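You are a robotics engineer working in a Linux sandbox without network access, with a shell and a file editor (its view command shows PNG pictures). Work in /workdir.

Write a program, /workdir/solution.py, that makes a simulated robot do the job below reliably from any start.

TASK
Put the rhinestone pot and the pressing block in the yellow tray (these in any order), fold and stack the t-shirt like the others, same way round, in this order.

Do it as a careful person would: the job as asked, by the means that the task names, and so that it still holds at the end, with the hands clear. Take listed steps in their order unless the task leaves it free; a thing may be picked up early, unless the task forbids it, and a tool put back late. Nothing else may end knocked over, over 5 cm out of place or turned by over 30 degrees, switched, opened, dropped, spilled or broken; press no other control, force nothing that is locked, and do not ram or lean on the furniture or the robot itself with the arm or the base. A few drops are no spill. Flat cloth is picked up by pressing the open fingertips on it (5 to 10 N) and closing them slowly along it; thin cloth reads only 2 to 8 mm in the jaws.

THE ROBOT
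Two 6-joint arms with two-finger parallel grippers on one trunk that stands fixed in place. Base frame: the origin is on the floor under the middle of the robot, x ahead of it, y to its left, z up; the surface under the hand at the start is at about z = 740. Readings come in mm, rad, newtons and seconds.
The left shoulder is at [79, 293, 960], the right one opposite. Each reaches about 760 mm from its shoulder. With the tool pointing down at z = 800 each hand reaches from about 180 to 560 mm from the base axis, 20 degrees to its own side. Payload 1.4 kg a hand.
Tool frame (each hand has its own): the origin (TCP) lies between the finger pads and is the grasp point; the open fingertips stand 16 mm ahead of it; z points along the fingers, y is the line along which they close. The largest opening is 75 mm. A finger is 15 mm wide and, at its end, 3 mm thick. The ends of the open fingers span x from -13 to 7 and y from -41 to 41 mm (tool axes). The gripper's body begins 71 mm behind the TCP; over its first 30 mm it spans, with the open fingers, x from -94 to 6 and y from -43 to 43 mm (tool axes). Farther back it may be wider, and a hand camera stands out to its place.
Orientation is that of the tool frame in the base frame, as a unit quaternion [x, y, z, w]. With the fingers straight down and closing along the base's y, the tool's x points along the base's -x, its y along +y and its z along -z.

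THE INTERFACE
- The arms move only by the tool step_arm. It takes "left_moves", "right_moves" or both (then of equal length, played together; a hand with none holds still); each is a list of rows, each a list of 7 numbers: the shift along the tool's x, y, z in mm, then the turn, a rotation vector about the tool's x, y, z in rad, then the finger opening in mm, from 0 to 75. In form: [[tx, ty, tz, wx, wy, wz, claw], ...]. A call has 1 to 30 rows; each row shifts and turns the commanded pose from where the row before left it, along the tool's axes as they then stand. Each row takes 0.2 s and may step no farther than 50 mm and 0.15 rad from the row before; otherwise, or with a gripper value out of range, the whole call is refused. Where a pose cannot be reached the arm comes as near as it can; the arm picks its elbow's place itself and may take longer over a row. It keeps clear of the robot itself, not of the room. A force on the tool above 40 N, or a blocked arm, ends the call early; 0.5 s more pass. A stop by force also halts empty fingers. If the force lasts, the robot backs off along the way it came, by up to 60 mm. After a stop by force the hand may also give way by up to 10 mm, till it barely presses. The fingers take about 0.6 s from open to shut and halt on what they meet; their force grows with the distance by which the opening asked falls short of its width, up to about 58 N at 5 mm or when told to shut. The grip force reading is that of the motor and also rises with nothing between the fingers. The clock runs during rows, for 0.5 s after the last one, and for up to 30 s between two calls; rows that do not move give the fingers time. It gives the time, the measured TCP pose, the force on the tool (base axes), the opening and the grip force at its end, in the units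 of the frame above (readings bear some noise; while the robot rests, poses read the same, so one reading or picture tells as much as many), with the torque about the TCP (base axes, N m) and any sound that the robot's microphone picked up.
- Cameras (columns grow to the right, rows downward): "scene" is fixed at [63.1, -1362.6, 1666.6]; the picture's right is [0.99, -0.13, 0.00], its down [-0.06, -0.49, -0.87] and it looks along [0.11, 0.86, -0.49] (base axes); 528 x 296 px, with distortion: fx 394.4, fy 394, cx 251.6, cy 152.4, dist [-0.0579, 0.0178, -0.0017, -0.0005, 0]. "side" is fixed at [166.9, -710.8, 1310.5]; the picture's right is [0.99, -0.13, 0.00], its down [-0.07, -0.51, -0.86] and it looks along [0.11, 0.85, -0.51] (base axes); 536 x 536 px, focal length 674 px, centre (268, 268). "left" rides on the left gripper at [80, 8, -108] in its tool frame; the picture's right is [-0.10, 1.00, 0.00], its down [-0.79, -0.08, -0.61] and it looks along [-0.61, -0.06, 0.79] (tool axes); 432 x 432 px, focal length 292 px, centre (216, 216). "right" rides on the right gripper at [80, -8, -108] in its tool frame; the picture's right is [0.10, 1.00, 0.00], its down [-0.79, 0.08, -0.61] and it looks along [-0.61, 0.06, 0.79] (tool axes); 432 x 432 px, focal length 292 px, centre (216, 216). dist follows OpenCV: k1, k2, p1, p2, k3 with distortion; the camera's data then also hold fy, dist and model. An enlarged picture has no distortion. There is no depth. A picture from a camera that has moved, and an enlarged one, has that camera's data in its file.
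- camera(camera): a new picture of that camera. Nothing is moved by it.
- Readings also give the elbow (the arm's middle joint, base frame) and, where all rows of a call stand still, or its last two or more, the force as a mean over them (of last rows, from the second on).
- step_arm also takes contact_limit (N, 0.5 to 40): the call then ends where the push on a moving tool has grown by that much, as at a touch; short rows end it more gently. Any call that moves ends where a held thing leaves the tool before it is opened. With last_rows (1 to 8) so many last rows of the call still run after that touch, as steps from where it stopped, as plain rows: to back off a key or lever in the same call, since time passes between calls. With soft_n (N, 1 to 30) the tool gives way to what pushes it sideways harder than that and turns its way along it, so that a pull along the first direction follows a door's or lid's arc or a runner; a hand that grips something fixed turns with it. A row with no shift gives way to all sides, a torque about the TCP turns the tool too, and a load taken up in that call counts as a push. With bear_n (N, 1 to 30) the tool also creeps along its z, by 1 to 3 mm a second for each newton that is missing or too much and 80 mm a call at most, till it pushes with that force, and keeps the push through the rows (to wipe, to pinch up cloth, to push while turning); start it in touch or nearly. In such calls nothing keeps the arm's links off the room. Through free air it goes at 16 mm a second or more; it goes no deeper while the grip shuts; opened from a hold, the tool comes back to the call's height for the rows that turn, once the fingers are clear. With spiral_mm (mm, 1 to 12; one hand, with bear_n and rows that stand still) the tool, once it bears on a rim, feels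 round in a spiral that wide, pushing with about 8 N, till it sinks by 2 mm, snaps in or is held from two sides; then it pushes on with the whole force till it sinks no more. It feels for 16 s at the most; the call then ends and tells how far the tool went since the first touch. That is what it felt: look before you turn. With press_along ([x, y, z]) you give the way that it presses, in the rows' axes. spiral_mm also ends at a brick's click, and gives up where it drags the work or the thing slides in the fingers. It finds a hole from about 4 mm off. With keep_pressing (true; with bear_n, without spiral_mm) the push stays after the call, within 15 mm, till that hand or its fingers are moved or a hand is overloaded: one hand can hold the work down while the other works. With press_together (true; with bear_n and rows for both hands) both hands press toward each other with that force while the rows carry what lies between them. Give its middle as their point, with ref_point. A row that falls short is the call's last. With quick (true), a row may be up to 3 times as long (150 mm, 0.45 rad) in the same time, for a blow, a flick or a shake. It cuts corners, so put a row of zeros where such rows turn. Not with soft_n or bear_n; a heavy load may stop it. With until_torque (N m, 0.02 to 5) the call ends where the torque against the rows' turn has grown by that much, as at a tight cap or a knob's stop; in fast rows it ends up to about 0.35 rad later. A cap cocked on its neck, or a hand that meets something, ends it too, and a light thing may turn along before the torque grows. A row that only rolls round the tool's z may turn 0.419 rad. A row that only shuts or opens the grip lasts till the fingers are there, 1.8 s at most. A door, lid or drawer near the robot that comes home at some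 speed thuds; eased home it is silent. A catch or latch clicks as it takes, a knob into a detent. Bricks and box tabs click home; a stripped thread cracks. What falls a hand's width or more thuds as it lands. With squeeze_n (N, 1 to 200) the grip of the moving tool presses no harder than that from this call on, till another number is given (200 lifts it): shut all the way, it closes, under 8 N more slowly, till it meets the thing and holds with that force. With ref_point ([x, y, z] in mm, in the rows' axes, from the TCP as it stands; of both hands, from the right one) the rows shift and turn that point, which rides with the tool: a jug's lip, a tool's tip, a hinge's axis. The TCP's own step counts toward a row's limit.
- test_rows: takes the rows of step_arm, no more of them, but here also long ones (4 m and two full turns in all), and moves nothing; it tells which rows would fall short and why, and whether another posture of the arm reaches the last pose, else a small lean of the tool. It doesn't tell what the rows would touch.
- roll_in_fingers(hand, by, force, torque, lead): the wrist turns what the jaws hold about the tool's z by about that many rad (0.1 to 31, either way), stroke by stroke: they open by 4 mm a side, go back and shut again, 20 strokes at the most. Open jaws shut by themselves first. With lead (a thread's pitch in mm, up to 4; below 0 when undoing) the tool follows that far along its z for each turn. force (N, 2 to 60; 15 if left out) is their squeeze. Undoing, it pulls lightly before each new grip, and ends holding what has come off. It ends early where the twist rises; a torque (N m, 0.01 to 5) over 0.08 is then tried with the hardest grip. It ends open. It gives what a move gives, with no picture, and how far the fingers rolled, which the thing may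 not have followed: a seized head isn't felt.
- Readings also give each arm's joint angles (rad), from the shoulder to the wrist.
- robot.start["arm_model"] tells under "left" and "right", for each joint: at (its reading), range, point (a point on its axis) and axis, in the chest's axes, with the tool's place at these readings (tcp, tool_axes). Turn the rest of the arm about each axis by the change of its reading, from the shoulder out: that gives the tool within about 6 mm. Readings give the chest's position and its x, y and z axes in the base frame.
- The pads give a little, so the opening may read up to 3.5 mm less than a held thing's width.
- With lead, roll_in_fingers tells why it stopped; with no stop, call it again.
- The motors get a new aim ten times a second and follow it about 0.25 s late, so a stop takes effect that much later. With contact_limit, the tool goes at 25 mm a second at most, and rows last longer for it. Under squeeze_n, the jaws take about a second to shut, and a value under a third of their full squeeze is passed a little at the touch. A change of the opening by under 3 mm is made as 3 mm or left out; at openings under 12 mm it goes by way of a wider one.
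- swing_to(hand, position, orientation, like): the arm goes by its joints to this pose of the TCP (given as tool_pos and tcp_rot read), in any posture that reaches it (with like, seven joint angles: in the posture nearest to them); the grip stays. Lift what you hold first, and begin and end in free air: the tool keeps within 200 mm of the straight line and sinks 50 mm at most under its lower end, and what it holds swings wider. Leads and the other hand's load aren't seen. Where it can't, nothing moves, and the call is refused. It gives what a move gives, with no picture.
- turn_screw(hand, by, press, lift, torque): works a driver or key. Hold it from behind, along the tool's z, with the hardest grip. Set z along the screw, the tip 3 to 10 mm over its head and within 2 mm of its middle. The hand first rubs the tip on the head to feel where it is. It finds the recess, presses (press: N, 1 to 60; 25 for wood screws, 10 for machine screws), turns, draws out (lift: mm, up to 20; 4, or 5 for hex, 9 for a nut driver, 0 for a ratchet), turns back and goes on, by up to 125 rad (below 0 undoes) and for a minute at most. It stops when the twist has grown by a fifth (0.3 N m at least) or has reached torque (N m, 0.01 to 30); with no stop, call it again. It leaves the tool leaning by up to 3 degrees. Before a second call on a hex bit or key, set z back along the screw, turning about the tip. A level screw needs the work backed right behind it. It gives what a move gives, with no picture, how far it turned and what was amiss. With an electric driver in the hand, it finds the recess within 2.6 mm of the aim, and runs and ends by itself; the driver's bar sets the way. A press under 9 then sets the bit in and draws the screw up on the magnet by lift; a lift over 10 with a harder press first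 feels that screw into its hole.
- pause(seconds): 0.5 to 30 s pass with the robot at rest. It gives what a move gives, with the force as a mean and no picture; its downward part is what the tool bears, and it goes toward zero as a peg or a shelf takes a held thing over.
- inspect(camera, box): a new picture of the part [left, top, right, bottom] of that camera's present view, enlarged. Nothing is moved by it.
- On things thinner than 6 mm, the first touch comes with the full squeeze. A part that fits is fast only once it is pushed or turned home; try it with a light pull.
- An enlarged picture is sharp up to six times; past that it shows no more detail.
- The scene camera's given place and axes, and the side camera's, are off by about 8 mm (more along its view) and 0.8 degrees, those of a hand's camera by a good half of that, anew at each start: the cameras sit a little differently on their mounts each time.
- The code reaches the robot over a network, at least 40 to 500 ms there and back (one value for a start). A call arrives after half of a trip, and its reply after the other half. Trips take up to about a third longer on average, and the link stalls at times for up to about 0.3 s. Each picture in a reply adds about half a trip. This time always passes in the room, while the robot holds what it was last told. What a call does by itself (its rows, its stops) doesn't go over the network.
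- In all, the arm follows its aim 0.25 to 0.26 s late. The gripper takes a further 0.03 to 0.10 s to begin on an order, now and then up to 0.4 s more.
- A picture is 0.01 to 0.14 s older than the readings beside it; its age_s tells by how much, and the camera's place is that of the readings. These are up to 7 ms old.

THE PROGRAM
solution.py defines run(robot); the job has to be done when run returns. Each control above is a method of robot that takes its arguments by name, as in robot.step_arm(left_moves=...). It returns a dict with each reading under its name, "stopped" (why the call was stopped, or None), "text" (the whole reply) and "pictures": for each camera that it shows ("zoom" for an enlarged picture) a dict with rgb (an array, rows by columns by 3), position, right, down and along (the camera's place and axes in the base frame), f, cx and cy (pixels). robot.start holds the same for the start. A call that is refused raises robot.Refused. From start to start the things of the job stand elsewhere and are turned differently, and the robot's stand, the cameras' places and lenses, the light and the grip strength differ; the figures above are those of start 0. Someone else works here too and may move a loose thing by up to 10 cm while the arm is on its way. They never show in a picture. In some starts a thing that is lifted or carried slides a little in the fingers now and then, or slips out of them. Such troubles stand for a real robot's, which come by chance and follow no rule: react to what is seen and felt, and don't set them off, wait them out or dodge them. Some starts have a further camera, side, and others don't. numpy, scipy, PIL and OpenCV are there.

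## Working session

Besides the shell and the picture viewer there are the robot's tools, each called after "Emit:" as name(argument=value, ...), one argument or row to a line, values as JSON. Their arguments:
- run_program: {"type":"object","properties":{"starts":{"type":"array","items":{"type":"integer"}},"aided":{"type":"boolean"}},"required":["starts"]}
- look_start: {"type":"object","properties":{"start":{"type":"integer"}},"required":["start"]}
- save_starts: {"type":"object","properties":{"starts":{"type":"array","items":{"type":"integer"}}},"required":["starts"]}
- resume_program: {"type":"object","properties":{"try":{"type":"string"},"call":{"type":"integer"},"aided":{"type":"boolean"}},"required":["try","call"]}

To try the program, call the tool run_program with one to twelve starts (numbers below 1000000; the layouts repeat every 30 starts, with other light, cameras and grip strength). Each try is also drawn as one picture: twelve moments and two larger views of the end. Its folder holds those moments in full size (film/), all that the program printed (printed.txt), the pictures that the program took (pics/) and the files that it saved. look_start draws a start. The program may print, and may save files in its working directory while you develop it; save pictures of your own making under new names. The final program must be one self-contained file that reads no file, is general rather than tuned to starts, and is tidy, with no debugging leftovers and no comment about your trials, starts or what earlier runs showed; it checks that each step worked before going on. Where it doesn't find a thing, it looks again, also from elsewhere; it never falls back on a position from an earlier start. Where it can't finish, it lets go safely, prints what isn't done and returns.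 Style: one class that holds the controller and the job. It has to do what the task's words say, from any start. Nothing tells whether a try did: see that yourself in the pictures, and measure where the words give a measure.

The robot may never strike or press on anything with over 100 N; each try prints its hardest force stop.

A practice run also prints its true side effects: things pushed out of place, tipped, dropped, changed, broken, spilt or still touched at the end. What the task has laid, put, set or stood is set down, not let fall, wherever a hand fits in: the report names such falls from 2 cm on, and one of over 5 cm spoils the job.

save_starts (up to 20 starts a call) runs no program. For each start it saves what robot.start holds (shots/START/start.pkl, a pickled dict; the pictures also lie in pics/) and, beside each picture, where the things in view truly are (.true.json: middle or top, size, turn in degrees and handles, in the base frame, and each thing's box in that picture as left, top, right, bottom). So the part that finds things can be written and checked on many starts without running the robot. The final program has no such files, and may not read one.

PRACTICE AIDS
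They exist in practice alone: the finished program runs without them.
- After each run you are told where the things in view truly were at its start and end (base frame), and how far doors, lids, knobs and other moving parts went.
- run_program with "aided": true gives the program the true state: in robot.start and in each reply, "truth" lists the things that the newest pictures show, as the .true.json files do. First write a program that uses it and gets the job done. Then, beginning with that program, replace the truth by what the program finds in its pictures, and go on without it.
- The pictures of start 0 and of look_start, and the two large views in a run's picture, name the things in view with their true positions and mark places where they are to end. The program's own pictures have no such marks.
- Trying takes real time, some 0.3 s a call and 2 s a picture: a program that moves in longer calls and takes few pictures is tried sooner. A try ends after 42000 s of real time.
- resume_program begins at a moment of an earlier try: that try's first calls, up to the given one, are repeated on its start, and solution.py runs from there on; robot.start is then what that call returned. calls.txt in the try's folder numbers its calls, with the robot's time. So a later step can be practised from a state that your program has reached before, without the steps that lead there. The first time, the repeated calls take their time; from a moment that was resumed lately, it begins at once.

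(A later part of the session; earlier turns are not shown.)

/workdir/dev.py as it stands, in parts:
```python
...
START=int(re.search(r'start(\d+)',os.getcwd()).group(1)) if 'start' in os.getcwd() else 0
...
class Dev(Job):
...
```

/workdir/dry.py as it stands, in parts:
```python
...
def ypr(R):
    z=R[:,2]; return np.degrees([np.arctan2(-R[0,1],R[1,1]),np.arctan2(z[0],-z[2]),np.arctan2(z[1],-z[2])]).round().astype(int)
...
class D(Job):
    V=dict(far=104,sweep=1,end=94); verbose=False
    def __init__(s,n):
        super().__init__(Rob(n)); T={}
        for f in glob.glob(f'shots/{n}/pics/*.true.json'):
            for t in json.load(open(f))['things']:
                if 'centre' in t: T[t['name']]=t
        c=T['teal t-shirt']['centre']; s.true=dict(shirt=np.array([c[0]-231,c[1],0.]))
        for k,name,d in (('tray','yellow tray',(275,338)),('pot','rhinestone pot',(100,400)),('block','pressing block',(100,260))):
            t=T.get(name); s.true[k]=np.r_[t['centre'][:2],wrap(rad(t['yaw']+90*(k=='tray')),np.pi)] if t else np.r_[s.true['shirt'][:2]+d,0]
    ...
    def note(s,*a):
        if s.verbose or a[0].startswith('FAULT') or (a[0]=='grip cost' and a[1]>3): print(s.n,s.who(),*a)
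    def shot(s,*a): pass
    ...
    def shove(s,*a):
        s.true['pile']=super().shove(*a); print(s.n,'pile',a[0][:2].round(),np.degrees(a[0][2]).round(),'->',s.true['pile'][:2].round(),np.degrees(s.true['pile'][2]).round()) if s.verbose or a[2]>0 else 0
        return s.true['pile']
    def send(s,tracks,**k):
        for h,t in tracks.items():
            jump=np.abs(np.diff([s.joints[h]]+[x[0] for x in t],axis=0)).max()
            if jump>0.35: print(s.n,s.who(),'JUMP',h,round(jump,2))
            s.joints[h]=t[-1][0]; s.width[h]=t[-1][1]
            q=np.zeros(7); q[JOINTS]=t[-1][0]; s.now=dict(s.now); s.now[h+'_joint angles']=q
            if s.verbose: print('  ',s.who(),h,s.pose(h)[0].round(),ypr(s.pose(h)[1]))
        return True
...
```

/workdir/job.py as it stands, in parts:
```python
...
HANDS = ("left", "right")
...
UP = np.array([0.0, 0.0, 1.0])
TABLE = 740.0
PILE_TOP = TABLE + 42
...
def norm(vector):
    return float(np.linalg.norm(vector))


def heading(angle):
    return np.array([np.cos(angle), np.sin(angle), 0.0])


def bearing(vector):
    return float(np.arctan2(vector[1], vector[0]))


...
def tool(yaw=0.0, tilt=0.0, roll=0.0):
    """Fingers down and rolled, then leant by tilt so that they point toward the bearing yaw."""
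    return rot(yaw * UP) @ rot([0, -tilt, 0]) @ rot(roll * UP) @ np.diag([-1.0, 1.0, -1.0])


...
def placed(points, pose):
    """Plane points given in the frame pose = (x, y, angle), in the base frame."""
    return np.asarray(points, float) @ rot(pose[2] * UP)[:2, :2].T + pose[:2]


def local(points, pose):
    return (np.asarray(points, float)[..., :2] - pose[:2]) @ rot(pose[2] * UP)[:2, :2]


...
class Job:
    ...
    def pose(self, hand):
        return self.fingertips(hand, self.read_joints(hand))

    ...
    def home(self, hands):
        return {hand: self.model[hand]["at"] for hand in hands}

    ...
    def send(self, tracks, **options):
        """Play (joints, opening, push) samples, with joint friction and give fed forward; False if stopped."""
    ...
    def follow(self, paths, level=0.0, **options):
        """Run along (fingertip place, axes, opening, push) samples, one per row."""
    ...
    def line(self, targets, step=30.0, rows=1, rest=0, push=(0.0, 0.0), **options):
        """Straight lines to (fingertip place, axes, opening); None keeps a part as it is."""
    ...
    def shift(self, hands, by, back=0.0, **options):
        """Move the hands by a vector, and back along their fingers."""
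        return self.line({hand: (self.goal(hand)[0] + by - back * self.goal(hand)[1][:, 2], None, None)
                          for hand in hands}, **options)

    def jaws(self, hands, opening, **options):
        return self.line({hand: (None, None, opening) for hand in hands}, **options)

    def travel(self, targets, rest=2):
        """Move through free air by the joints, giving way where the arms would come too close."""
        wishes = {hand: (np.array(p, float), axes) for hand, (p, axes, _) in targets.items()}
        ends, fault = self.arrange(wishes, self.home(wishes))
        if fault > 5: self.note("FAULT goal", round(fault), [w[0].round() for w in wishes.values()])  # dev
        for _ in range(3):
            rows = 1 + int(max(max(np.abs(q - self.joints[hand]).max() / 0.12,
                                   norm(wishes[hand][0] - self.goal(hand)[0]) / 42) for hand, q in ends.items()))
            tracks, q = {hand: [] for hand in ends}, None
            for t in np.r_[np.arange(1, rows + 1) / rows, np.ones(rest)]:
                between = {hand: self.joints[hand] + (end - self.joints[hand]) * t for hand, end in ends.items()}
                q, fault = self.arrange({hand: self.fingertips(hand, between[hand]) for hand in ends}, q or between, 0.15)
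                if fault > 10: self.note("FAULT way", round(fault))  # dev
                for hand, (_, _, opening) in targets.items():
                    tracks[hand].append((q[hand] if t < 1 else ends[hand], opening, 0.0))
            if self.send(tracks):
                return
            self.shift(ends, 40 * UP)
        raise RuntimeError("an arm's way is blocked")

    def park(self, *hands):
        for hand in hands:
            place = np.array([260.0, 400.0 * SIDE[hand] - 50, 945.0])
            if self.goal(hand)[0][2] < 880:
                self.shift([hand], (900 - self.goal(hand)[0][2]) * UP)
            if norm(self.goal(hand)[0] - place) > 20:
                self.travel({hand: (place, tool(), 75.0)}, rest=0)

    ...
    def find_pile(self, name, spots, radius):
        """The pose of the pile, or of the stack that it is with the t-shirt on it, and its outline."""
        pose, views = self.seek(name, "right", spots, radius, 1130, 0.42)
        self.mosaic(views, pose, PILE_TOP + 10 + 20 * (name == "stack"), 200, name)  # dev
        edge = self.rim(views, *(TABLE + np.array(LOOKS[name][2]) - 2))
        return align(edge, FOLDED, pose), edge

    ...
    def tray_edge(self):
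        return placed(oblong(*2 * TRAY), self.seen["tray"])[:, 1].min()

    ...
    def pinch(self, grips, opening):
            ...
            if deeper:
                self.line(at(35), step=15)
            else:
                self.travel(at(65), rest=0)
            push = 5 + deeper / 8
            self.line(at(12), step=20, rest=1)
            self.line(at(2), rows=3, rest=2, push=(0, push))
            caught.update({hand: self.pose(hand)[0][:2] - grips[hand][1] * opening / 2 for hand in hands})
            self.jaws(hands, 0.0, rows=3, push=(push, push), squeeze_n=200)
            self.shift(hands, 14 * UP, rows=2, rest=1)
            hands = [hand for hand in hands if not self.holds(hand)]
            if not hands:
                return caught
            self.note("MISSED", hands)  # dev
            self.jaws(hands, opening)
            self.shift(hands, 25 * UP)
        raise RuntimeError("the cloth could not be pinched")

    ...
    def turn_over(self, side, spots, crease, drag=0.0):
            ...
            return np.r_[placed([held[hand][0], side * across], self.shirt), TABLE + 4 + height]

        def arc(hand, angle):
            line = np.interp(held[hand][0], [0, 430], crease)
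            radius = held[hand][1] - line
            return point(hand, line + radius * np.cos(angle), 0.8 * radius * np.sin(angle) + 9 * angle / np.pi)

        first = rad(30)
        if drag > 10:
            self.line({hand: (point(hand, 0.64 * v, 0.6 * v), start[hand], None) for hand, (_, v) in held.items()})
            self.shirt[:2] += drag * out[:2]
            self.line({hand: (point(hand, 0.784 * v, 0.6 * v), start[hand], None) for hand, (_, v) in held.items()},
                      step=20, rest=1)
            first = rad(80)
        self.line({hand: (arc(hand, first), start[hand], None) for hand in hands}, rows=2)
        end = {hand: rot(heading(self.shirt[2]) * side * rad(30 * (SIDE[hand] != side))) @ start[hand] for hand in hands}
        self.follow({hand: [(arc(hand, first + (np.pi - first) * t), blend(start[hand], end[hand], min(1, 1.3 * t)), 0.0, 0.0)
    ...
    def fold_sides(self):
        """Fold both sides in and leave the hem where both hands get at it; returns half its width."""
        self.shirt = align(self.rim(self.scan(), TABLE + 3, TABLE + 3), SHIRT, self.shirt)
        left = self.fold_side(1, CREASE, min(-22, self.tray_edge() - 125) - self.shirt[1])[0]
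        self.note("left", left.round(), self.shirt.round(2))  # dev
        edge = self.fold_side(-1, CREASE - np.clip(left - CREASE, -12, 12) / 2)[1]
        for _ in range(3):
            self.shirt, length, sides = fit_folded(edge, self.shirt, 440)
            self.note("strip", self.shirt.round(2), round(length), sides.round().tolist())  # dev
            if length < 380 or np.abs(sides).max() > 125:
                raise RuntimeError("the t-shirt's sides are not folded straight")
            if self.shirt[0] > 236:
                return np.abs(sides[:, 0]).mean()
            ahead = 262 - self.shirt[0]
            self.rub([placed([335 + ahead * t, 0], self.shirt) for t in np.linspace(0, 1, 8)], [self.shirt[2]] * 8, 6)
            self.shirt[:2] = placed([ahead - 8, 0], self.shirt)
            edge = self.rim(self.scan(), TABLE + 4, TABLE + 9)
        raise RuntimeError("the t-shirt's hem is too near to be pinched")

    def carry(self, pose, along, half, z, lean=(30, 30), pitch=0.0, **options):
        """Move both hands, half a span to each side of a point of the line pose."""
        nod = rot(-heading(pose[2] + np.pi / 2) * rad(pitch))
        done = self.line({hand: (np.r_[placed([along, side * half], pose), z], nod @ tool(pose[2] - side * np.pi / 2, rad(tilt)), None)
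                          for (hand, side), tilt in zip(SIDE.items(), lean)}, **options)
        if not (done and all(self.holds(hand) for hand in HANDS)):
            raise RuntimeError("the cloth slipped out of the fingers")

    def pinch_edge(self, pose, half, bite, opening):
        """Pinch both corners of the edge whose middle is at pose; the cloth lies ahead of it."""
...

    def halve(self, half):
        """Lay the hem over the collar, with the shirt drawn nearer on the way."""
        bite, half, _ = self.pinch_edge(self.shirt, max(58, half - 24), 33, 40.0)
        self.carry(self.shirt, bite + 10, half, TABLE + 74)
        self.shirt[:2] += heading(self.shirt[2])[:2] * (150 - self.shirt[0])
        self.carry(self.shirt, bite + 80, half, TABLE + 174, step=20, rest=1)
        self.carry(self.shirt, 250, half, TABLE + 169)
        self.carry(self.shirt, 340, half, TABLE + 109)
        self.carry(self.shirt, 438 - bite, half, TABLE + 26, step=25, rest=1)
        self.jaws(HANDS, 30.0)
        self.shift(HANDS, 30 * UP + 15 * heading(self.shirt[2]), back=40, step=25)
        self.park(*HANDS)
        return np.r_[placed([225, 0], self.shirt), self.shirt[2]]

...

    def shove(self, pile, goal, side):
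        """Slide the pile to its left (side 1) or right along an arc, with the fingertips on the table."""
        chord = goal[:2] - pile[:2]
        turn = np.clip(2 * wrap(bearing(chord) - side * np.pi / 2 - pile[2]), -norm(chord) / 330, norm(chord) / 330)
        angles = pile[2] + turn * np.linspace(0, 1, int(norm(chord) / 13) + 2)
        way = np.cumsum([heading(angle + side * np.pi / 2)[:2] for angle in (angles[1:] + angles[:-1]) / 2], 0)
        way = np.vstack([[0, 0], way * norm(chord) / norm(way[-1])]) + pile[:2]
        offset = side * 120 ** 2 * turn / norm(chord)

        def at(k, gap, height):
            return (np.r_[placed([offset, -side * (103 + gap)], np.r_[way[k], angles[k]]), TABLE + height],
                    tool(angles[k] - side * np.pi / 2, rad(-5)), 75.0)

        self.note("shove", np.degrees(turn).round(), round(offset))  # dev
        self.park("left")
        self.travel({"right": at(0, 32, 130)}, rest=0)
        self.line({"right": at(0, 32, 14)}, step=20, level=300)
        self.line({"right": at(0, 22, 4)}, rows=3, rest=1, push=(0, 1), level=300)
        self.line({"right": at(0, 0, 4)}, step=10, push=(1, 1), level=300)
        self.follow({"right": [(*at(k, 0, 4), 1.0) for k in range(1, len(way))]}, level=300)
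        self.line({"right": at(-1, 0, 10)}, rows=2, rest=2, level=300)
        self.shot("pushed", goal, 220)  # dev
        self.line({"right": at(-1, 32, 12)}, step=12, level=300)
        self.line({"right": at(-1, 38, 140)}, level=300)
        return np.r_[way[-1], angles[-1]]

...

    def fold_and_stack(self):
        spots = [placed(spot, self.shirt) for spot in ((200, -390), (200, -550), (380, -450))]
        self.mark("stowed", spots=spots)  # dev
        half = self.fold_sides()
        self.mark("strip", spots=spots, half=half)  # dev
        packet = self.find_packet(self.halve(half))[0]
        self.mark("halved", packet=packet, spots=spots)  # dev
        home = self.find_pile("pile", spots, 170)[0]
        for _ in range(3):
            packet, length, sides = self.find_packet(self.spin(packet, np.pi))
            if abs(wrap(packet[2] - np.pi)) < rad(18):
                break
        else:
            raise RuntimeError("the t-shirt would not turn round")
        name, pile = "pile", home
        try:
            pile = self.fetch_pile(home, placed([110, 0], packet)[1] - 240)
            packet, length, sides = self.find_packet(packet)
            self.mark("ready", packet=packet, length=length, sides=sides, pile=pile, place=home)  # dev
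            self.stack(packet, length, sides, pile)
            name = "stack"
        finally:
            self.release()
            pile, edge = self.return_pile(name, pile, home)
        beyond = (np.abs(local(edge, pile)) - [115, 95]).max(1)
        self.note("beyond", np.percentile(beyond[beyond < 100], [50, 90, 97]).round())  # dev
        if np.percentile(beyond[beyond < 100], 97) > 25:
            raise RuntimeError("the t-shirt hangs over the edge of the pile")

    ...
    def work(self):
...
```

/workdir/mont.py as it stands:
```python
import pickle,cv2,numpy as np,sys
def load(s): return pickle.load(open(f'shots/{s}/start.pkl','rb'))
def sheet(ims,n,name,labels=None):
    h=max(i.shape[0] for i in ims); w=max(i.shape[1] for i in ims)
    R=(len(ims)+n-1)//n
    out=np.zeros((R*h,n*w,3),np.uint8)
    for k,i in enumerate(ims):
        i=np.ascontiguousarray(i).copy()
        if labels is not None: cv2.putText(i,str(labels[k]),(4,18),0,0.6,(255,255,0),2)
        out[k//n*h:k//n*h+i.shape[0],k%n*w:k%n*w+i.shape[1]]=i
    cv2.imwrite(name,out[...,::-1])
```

```bash
cd /workdir && grep -B3 -A4 "robot's body" runs/018_start9/log.txt | cut -c1-120 | sed 's/^\[[0-9]*s /[/' | head -40; grep -hE "^ +(strip|left \[|packet|held)" runs/018_start{2,6,14,16,4}/log.txt | cut -c1-110; python st.py 018 390 4 'over:0,laid:0' 2 6 14 16
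```

```text
[c254.1] pinch r p[ 592 -234  810] err[-2  4  2] ypr[ 4 19  3] F[-2.9  0.5 -0.3] w39.7 g0.1
[c256.1] pinch r p[ 593 -239  756] err[-2 -1  0] ypr[ 3 18  1] F[ 1.3 -0.2  1.1] w39.7 g0.2
[c256.1] pinch l p[ 302 -169  756] err[ 2 -1  3] ypr[ 4  8 -1] F[0  2.5 0.2] w39.7 g0.1
   TROUBLE ["left hand out of reach, approached as far as the arm can: row 2 (row 2: the arm would meet the robot's body
   TROUBLE ["left hand out of reach, approached as far as the arm can: row 1 (row 1: the arm would meet the robot's body
   TROUBLE ["left hand out of reach, approached as far as the arm can: row 1 (row 1: the arm would meet the robot's body
[c266.3] pinch r p[ 598 -238  754] err[ 4 -0  9] ypr[ 3 19  1] F[-0.5  0.8  3.3] w39.7 g0.1
[c266.3] pinch l p[ 300 -167  748] err[0 1 4] ypr[4 7 0] F[ 0.9 -1   3.2] w39.7 g0.1
[c266.3] pinch r p[ 598 -238  754] err[ 4 -0  9] ypr[ 3 19  1] F[-0.5  0.8  3.3] w39.7 g0.1
[c266.3] pinch l p[ 300 -167  748] err[0 1 4] ypr[4 7 0] F[ 0.9 -1   3.2] w39.7 g0.1
[c266.3] pinch r p[ 598 -238  754] err[ 4 -0  9] ypr[ 3 19  1] F[-0.5  0.8  3.3] w39.7 g0.1
[c266.3] pinch l p[ 300 -167  748] err[0 1 4] ypr[4 7 0] F[ 0.9 -1   3.2] w39.7 g0.1
   TROUBLE ["left hand out of reach, approached as far as the arm can: row 1 (row 1: the arm would meet the robot's body
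   TROUBLE ["left hand out of reach, approached as far as the arm can: row 1 (row 1: the arm would meet the robot's body
[c273.9] pinch r p[ 599 -237  755] err[1 1 2] ypr[ 3 19  2] F[0  1  2.6] w1.6 g58.8
[c273.9] pinch l p[ 301 -165  747] err[ 0  2 -0] ypr[4 7 0] F[ 0.2 -0.9  3.4] w4.6 g12.7
[c273.9] pinch r p[ 599 -237  755] err[1 1 2] ypr[ 3 19  2] F[0  1  2.6] w1.6 g58.8
[c273.9] pinch l p[ 301 -165  747] err[ 0  2 -0] ypr[4 7 0] F[ 0.2 -0.9  3.4] w4.6 g12.7
   held {'right': array([ 30., 136.]), 'left': array([323., 222.])}
   left [ 71. 100.] [ 2.7348e+02 -2.2280e+01  5.0000e-02]
   held {'left': array([ 35., 135.]), 'right': array([320., 223.])}
   strip [ 2.945e+02 -1.024e+01 -1.000e-02] 417 [[81.0, 93.0], [-84.0, -90.0]]
   packet [385.  13.] -9.0 217 [[94.0, 91.0], [-94.0, -91.0]]
   packet [546.  14.] 175.0 237 [[85.0, 97.0], [-89.0, -92.0]]
   packet [549.  12.] 175.0 238 [[85.0, 97.0], [-89.0, -92.0]]
   held {'right': array([ 31., 137.]), 'left': array([320., 221.])}
   left [79. 70.] [ 2.9233e+02 -2.0780e+01  7.0000e-02]
   held {'left': array([ 33., 137.]), 'right': array([324., 224.])}
   strip [ 3.1346e+02 -8.9400e+00 -5.0000e-02] 414 [[83.0, 87.0], [-76.0, -94.0]]
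   packet [400.   4.] -6.0 210 [[90.0, 88.0], [-96.0, -82.0]]
   packet [550.   4.] 173.0 233 [[97.0, 89.0], [-105.0, -81.0]]
   packet [549.   4.] 173.0 232 [[97.0, 88.0], [-105.0, -81.0]]
   held {'right': array([ 31., 136.]), 'left': array([319., 223.])}
   left [77. 87.] [ 2.5386e+02  6.1300e+00 -3.0000e-02]
   held {'left': array([ 33., 136.]), 'right': array([322., 224.])}
   strip [ 2.604e+02 -1.950e+00 -7.000e-02] 423 [[93.0, 86.0], [-95.0, -84.0]]
   packet [398.   1.] -10.0 207 [[91.0, 85.0], [-88.0, -89.0]]
   packet [555.  25.] 180.0 238 [[90.0, 90.0], [-91.0, -90.0]]
   packet [553.  26.] 179.0 237 [[90.0, 90.0], [-91.0, -90.0]]
   held {'right': array([ 31., 137.]), 'left': array([324., 222.])}
   left [63. 74.] [2.9762e+02 6.4000e-01 1.0000e-02]
   held {'left': array([ 33., 137.]), 'right': array([320., 222.])}
   strip [ 3.1902e+02  2.9780e+01 -1.8000e-01] 418 [[83.0, 86.0], [-84.0, -86.0]]
   packet [401.  28.] -15.0 206 [[89.0, 84.0], [-86.0, -87.0]]
   packet [567.  36.] 186.0 232 [[90.0, 83.0], [-81.0, -92.0]]
   packet [568.  34.] 185.0 231 [[89.0, 85.0], [-82.0, -91.0]]
   held {'right': array([ 52., 133.]), 'left': array([322., 223.])}
   left [77. 71.] [ 1.9169e+02 -1.8990e+01  6.0000e-02]
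   held {'left': array([ 72., 136.]), 'right': array([324., 224.])}
   strip [ 1.999e+02  5.480e+00 -8.000e-02] 428 [[86.0, 85.0], [-84.0, -87.0]]
   strip [ 2.4656e+02 -2.0820e+01 -1.0000e-02] 429 [[92.0, 81.0], [-91.0, -83.0]]
   packet [395. -27.] 2.0 211 [[90.0, 84.0], [-87.0, -87.0]]
   packet [540.  16.] 174.0 228 [[87.0, 87.0], [-88.0, -87.0]]
   packet [540.  14.] 173.0 228 [[87.0, 87.0], [-88.0, -86.0]]
```

View /workdir/v.png

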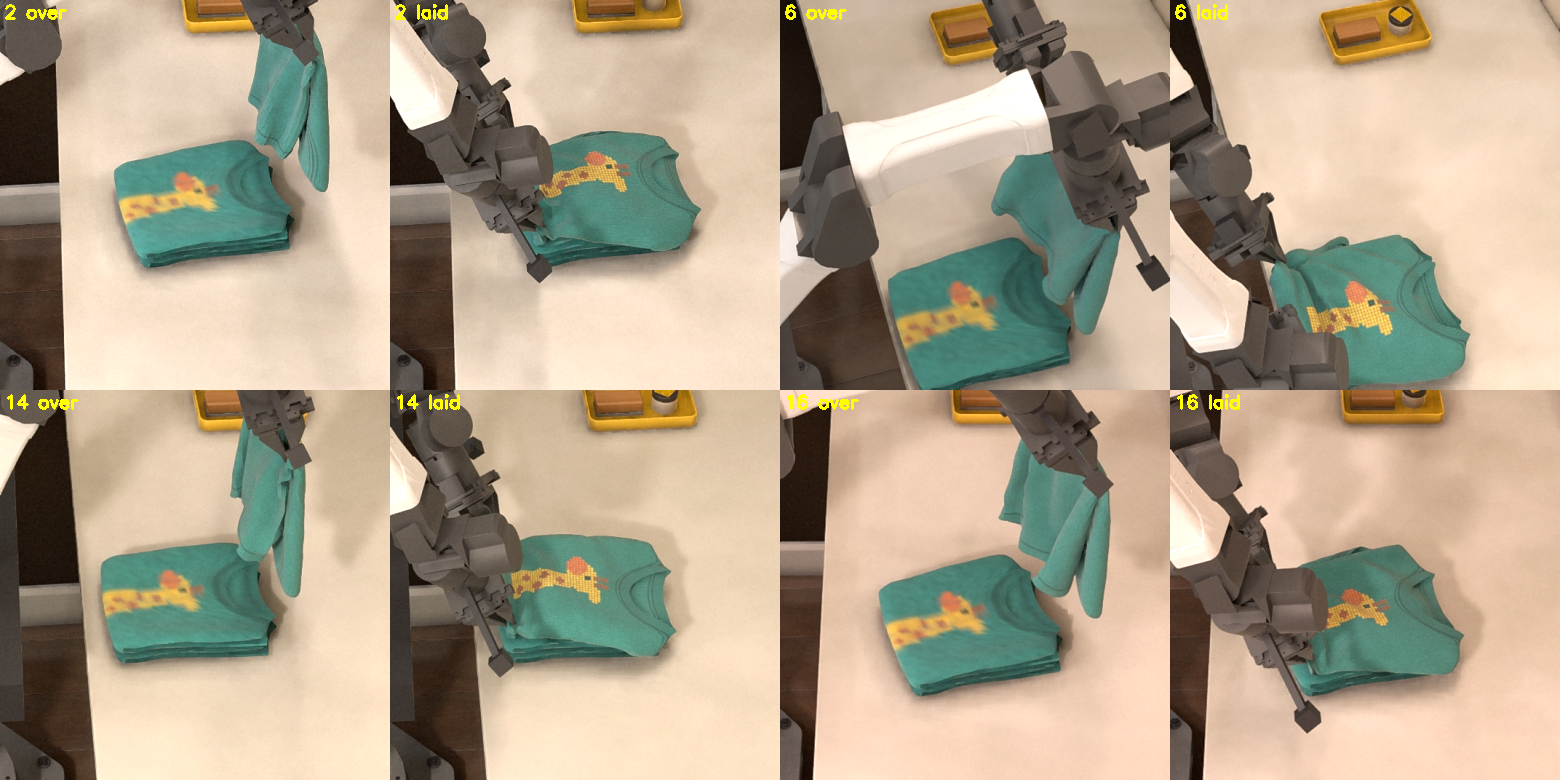

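```bash
cd /workdir && cp job.py old/job_018.py && python - <<'E'
s=open('job.py').read()
def rep(a,b,n=1):
    global s
    assert s.count(a)==n,(s.count(a),a)
    s=s.replace(a,b)
rep('''            self.jaws(hands, 0.0, rows=3, push=(push, push), squeeze_n=200)
''','''            for _ in range(3):
                if self.jaws(hands, 0.0, rows=3, push=(push, push), squeeze_n=200):
                    break
''')
rep("min(-22, self.tray_edge() - 125) - self.shirt[1]","min(-12, self.tray_edge() - 125) - self.shirt[1]")
rep("if drag > 10:","if drag > 20:")
rep('''        self.carry(self.shirt, 438 - bite, half, TABLE + 26, step=25, rest=1)
        self.jaws(HANDS, 30.0)
        self.shift(HANDS, 30 * UP + 15 * heading(self.shirt[2]), back=40, step=25)
        self.park(*HANDS)
''','''        self.carry(self.shirt, self.V["hem"] - bite, half, TABLE + 26, step=25, rest=1)
        self.unroll(heading(self.shirt[2]))
''')
rep('''    def halve(self, half):
''','''    def unroll(self, way):
        """Let go of an edge, and stroke out the roll that the pinch has left in it."""
        self.jaws(HANDS, 30.0)
        self.shift(HANDS, 4 * UP + 30 * way, step=10)
        self.shift(HANDS, 15 * UP + 25 * way, back=45, step=20)
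        self.shift(HANDS, 50 * UP)
        self.park(*HANDS)

    def halve(self, half):
''')
a=s.index("    def shove(self"); b=s.index("    def fold_and_stack")
s=s[:a]+'''    def shove(self, pile, goal):
        """Slide the pile to a pose on its left or right: far with open fingers, or a little with shut ones."""
        turn = goal[2] - pile[2]
        along, across = local(goal, pile + [0, 0, turn / 2])
        side, count = np.sign(across), int(abs(across) / 13) + 1
        poses = [pile]
        for _ in range(count):
            step = placed([along / count, across / count], poses[-1] + [0, 0, turn / count / 2])
            poses.append(np.r_[step, poses[-1][2] + turn / count])
        opening, limit = (75.0, 45) if abs(across) > 130 else (2.0, 78)
        offset = np.clip((115 ** 2 * turn - side * 95 * along) / across, -limit, limit)

        def at(pose, gap, height):
            place = placed([offset, -side * (103 + gap)], pose)
            return np.r_[place, TABLE + height], tool(min(pose[2] - side * np.pi / 2, self.yaw_limit(place)), rad(-2)), opening

        self.note("shove", pile[:2].round(), np.degrees(pile[2]).round(), goal[:2].round(), np.degrees(goal[2]).round(), round(offset))  # dev
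        self.park("left")
        self.travel({"right": at(pile, 32, 130)}, rest=0)
        self.line({"right": at(pile, 32, 7)}, step=20, rest=1, level=300)
        self.line({"right": at(pile, 0, 7)}, step=10, level=300)
        self.follow({"right": [(*at(pose, 0, 7), 0.0) for pose in [*poses[1:], poses[-1], poses[-1]]]}, level=300)
        self.shot("pushed", goal, 220)  # dev
        self.line({"right": at(poses[-1], 32, 14)}, step=12, level=300)
        self.line({"right": at(poses[-1], 38, 140)}, level=300)
        return goal

    def yaw_limit(self, place):
        """How far to the left the right hand can turn over a place."""
        return bearing(place - self.model["right"]["points"][0, :2]) + self.model["right"]["limits"][5, 1] - 0.05

    def fetch_pile(self, pile, y):
        """Slide the pile to that y, ending nearly square to the robot and within both hands' reach."""
        for _ in range(3):
            way = y - pile[1]
            if way < 25:
                return pile
            angle = pile[2] + np.clip(0.15 - pile[2], -way / 650, way / 650)
            x = np.clip(410, *(pile[0] - way * np.tan((pile[2] + angle) / 2 + rad([12, -12]))))
            pile = self.find_pile("pile", [self.shove(pile, np.array([x, y, angle])), pile], 110)[0]
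        raise RuntimeError("the pile would not slide")

    def stack(self, packet, length, sides, pile):
        """Hang the packet from its shoulders and hem, and lay it on the pile from the near edge on, collar up."""
        edge = np.r_[placed([length - 12, 0], packet), packet[2] + np.pi]
        _, half, middle = self.pinch_edge(edge, np.abs(sides[:, 1]).mean() - 22, self.V["bite"], self.V["bite"] + 10.0)
        self.shot("grip", packet, 260)  # dev
        here, half, lean = np.r_[middle, edge[2]], half + 2, (40, 22)
        top, end = PILE_TOP + length + 45 - self.V["bite"], length / 2 - 12 - self.V["bite"] / 2
        self.carry(here, 30, half, TABLE + 100)
        self.carry(here, 80, half, TABLE + 180)
        self.carry(here, 90, half, top + 20)
        self.carry(pile, -110, half, top + 20, lean, rest=1)
        self.shot("over", pile, 260)  # dev
        self.carry(pile, -104, half, top - 25, lean, step=20)
        self.carry(pile, -5, half, PILE_TOP + 120, lean, step=20)
        self.carry(pile, end - 22, half, PILE_TOP + 55, lean, self.V["pitch"], step=20)
        self.carry(pile, end, half, PILE_TOP + 22, lean, self.V["pitch"], step=15, rest=1)
        self.shot("laid", pile, 260)  # dev
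        self.unroll(heading(pile[2]))

    def return_pile(self, name, pile, home):
        """Slide the pile back to where it stood; returns its pose and its outline."""
        spots = [pile, home]
        for tries_left in range(4, -1, -1):
            pile, edge = self.find_pile(name, spots, 130)
            self.note("pile at", pile[:2].round(), np.degrees(pile[2]).round(), "home", home[:2].round(), np.degrees(home[2]).round())  # dev
            way = local(pile, home)[1]
            if way < 22 or not tries_left:
                break
            goal = home
            if way > 150:
                angle = min(home[2], self.yaw_limit(placed([0, 160], home)) - np.pi / 2)
                if home[2] - angle > rad(6):
                    goal = np.r_[placed([0, 50 + 90 * (home[2] - angle)], np.r_[home[:2], (home[2] + angle) / 2]), angle]
            spots = [self.shove(pile, goal), pile]
        if norm(pile[:2] - home[:2]) > 48 or abs(pile[2] - home[2]) > rad(28):
            raise RuntimeError("the pile is not back in its place")
        return pile, edge

'''+s[b:]
open('job.py','w').write(s)
d=open('dry.py').read()
d=d.replace("V=dict(far=104,sweep=1,end=94)","V=dict(hem=432,bite=46,pitch=10)")
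d=d.replace("if s.verbose or a[2]>0 else 0","").replace("    def send(s,tracks","    def unroll(s,w):\n        print(s.n,'release',[(s.pose(h)[0].round().tolist(),ypr(s.pose(h)[1]).tolist()) for h in HANDS]); super().unroll(w)\n    def send(s,tracks")
open('dry.py','w').write(d)
E
(python dry.py 0 2 4 6 14 16 20 26 > /tmp/d0.txt 2>&1 &) ; python dry.py 1 3 5 7 9 13 19 21 > /tmp/d1.txt 2>&1; sleep 10; cat /tmp/d0.txt /tmp/d1.txt | cut -c1-170 | head -120
```

```text
0 release [([549.0, 48.0, 766.0], [-90, 0, -30]), ([549.0, -72.0, 766.0], [90, 0, 30])]
0 pile [ 419. -584.] 28.0 -> [ 382. -245.] 9.0
0 release [([441.0, -165.0, 804.0], [-81, 17, -39]), ([462.0, -304.0, 804.0], [99, 6, 23])]
0 pile [ 382. -245.] 9.0 -> [ 398. -485.] -4.0
0 pile [ 398. -485.] -4.0 -> [ 419. -584.] 28.0
2 release [([549.0, 48.0, 766.0], [-90, 0, -30]), ([549.0, -72.0, 766.0], [90, 0, 30])]
2 shove JUMP right 0.45
2 pile [ 494. -527.] -7.0 -> [ 421. -205.] 9.0
2 release [([481.0, -125.0, 804.0], [-81, 17, -39]), ([502.0, -264.0, 804.0], [99, 6, 23])]
2 pile [ 421. -205.] 9.0 -> [ 494. -527.] -7.0
4 release [([549.0, 40.0, 766.0], [-90, 0, -30]), ([549.0, -80.0, 766.0], [90, 0, 30])]
4 pile [ 416. -431.] -7.0 -> [ 410. -205.] 9.0
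4 release [([470.0, -125.0, 804.0], [-81, 17, -39]), ([491.0, -264.0, 804.0], [99, 6, 23])]
4 pile [ 410. -205.] 9.0 -> [ 416. -431.] -7.0
6 release [([549.0, 48.0, 766.0], [-90, 0, -30]), ([549.0, -72.0, 766.0], [90, 0, 30])]
6 pile [ 470. -454.] 24.0 -> [ 410. -205.] 9.0
6 release [([470.0, -125.0, 804.0], [-81, 17, -39]), ([491.0, -264.0, 804.0], [99, 6, 23])]
6 pile [ 410. -205.] 9.0 -> [ 470. -454.] 24.0
14 release [([549.0, 48.0, 766.0], [-90, 0, -30]), ([549.0, -72.0, 766.0], [90, 0, 30])]
14 pile [ 446. -502.] 18.0 -> [ 410. -205.] 9.0
14 release [([470.0, -125.0, 804.0], [-81, 17, -39]), ([491.0, -264.0, 804.0], [99, 6, 23])]
14 pile [ 410. -205.] 9.0 -> [ 446. -502.] 18.0
16 release [([549.0, 48.0, 766.0], [-90, 0, -30]), ([549.0, -72.0, 766.0], [90, 0, 30])]
16 shove JUMP right 0.45
16 pile [ 519. -469.] -6.0 -> [ 457. -205.] 9.0
16 release [([516.0, -125.0, 804.0], [-81, 17, -39]), ([537.0, -264.0, 804.0], [99, 6, 23])]
16 pile [ 457. -205.] 9.0 -> [ 519. -469.] -6.0
20 release [([549.0, 48.0, 766.0], [-90, 0, -30]), ([549.0, -72.0, 766.0], [90, 0, 30])]
20 pile [ 373. -548.] 21.0 -> [ 358. -245.] 9.0
20 release [([418.0, -165.0, 804.0], [-81, 17, -39]), ([439.0, -304.0, 804.0], [99, 6, 23])]
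20 pile [ 358. -245.] 9.0 -> [ 357. -468.] 1.0
20 pile [ 357. -468.] 1.0 -> [ 373. -548.] 21.0
26 release [([549.0, 40.0, 766.0], [-90, 0, -30]), ([549.0, -80.0, 766.0], [90, 0, 30])]
26 pile [ 404. -428.] 9.0 -> [ 410. -205.] 9.0
26 release [([470.0, -125.0, 804.0], [-81, 17, -39]), ([491.0, -264.0, 804.0], [99, 6, 23])]
26 pile [ 410. -205.] 9.0 -> [ 404. -428.] 9.0
1 release [([549.0, 48.0, 766.0], [-90, 0, -30]), ([549.0, -72.0, 766.0], [90, 0, 30])]
1 pile [ 472. -455.] -16.0 -> [ 441. -205.] 6.0
1 release [([504.0, -128.0, 804.0], [-84, 15, -40]), ([519.0, -267.0, 804.0], [96, 8, 23])]
1 pile [ 441. -205.] 6.0 -> [ 472. -455.] -16.0
3 release [([549.0, 40.0, 766.0], [-90, 0, -30]), ([549.0, -80.0, 766.0], [90, 0, 30])]
3 shove JUMP right 0.35
3 pile [ 509. -414.] -6.0 -> [ 460. -205.] 9.0
3 release [([519.0, -125.0, 804.0], [-81, 17, -39]), ([540.0, -264.0, 804.0], [99, 6, 23])]
3 pile [ 460. -205.] 9.0 -> [ 509. -414.] -6.0
5 release [([549.0, 48.0, 766.0], [-90, 0, -30]), ([549.0, -72.0, 766.0], [90, 0, 30])]
5 pile [ 439. -488.] -4.0 -> [ 410. -205.] 9.0
5 release [([470.0, -125.0, 804.0], [-81, 17, -39]), ([491.0, -264.0, 804.0], [99, 6, 23])]
5 pile [ 410. -205.] 9.0 -> [ 439. -488.] -4.0
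7 release [([549.0, 48.0, 766.0], [-90, 0, -30]), ([549.0, -72.0, 766.0], [90, 0, 30])]
7 pile [ 474. -576.] 22.0 -> [ 410. -245.] 9.0
7 release [([470.0, -165.0, 804.0], [-81, 17, -39]), ([491.0, -304.0, 804.0], [99, 6, 23])]
7 pile [ 410. -245.] 9.0 -> [ 457. -497.] 2.0
7 pile [ 457. -497.] 2.0 -> [ 474. -576.] 22.0
9 release [([549.0, 48.0, 766.0], [-90, 0, -30]), ([549.0, -72.0, 766.0], [90, 0, 30])]
9 pile [ 393. -489.] 2.0 -> [ 410. -205.] 9.0
9 release [([470.0, -125.0, 804.0], [-81, 17, -39]), ([491.0, -264.0, 804.0], [99, 6, 23])]
9 pile [ 410. -205.] 9.0 -> [ 393. -489.] 2.0
13 release [([549.0, 48.0, 766.0], [-90, 0, -30]), ([549.0, -72.0, 766.0], [90, 0, 30])]
13 shove JUMP right 0.38
13 pile [ 502. -451.] -10.0 -> [ 453. -205.] 9.0
13 release [([513.0, -125.0, 804.0], [-81, 17, -39]), ([534.0, -264.0, 804.0], [99, 6, 23])]
13 pile [ 453. -205.] 9.0 -> [ 502. -451.] -10.0
19 release [([549.0, 48.0, 766.0], [-90, 0, -30]), ([549.0, -72.0, 766.0], [90, 0, 30])]
19 pile [ 491. -462.] 11.0 -> [ 410. -205.] 9.0
19 release [([470.0, -125.0, 804.0], [-81, 17, -39]), ([491.0, -264.0, 804.0], [99, 6, 23])]
19 pile [ 410. -205.] 9.0 -> [ 491. -462.] 11.0
21 release [([549.0, 48.0, 766.0], [-90, 0, -30]), ([549.0, -72.0, 766.0], [90, 0, 30])]
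21 shove JUMP right 0.44
21 pile [ 494. -537.] -3.0 -> [ 417. -245.] 9.0
21 release [([477.0, -165.0, 804.0], [-81, 17, -39]), ([498.0, -304.0, 804.0], [99, 6, 23])]
21 pile [ 417. -245.] 9.0 -> [ 494. -537.] -3.0
```

```bash
cd /workdir && cat > t.py <<'E'
def run(robot):
    k=[30,32,33,36,37,38,41,44,45,46,47,50].index(START)
    Dev.V=dict(bite=(42,52)[k%2],pitch=(0,20)[k//2%2],hem=432)
    d=Dev(robot); d.note(Dev.V)
    try: d.work()
    except Exception: d.note(traceback.format_exc()); print('CRASH')
E
cat job.py dev.py t.py > solution.py && python -c "import solution"
```

```text
(no output)
```

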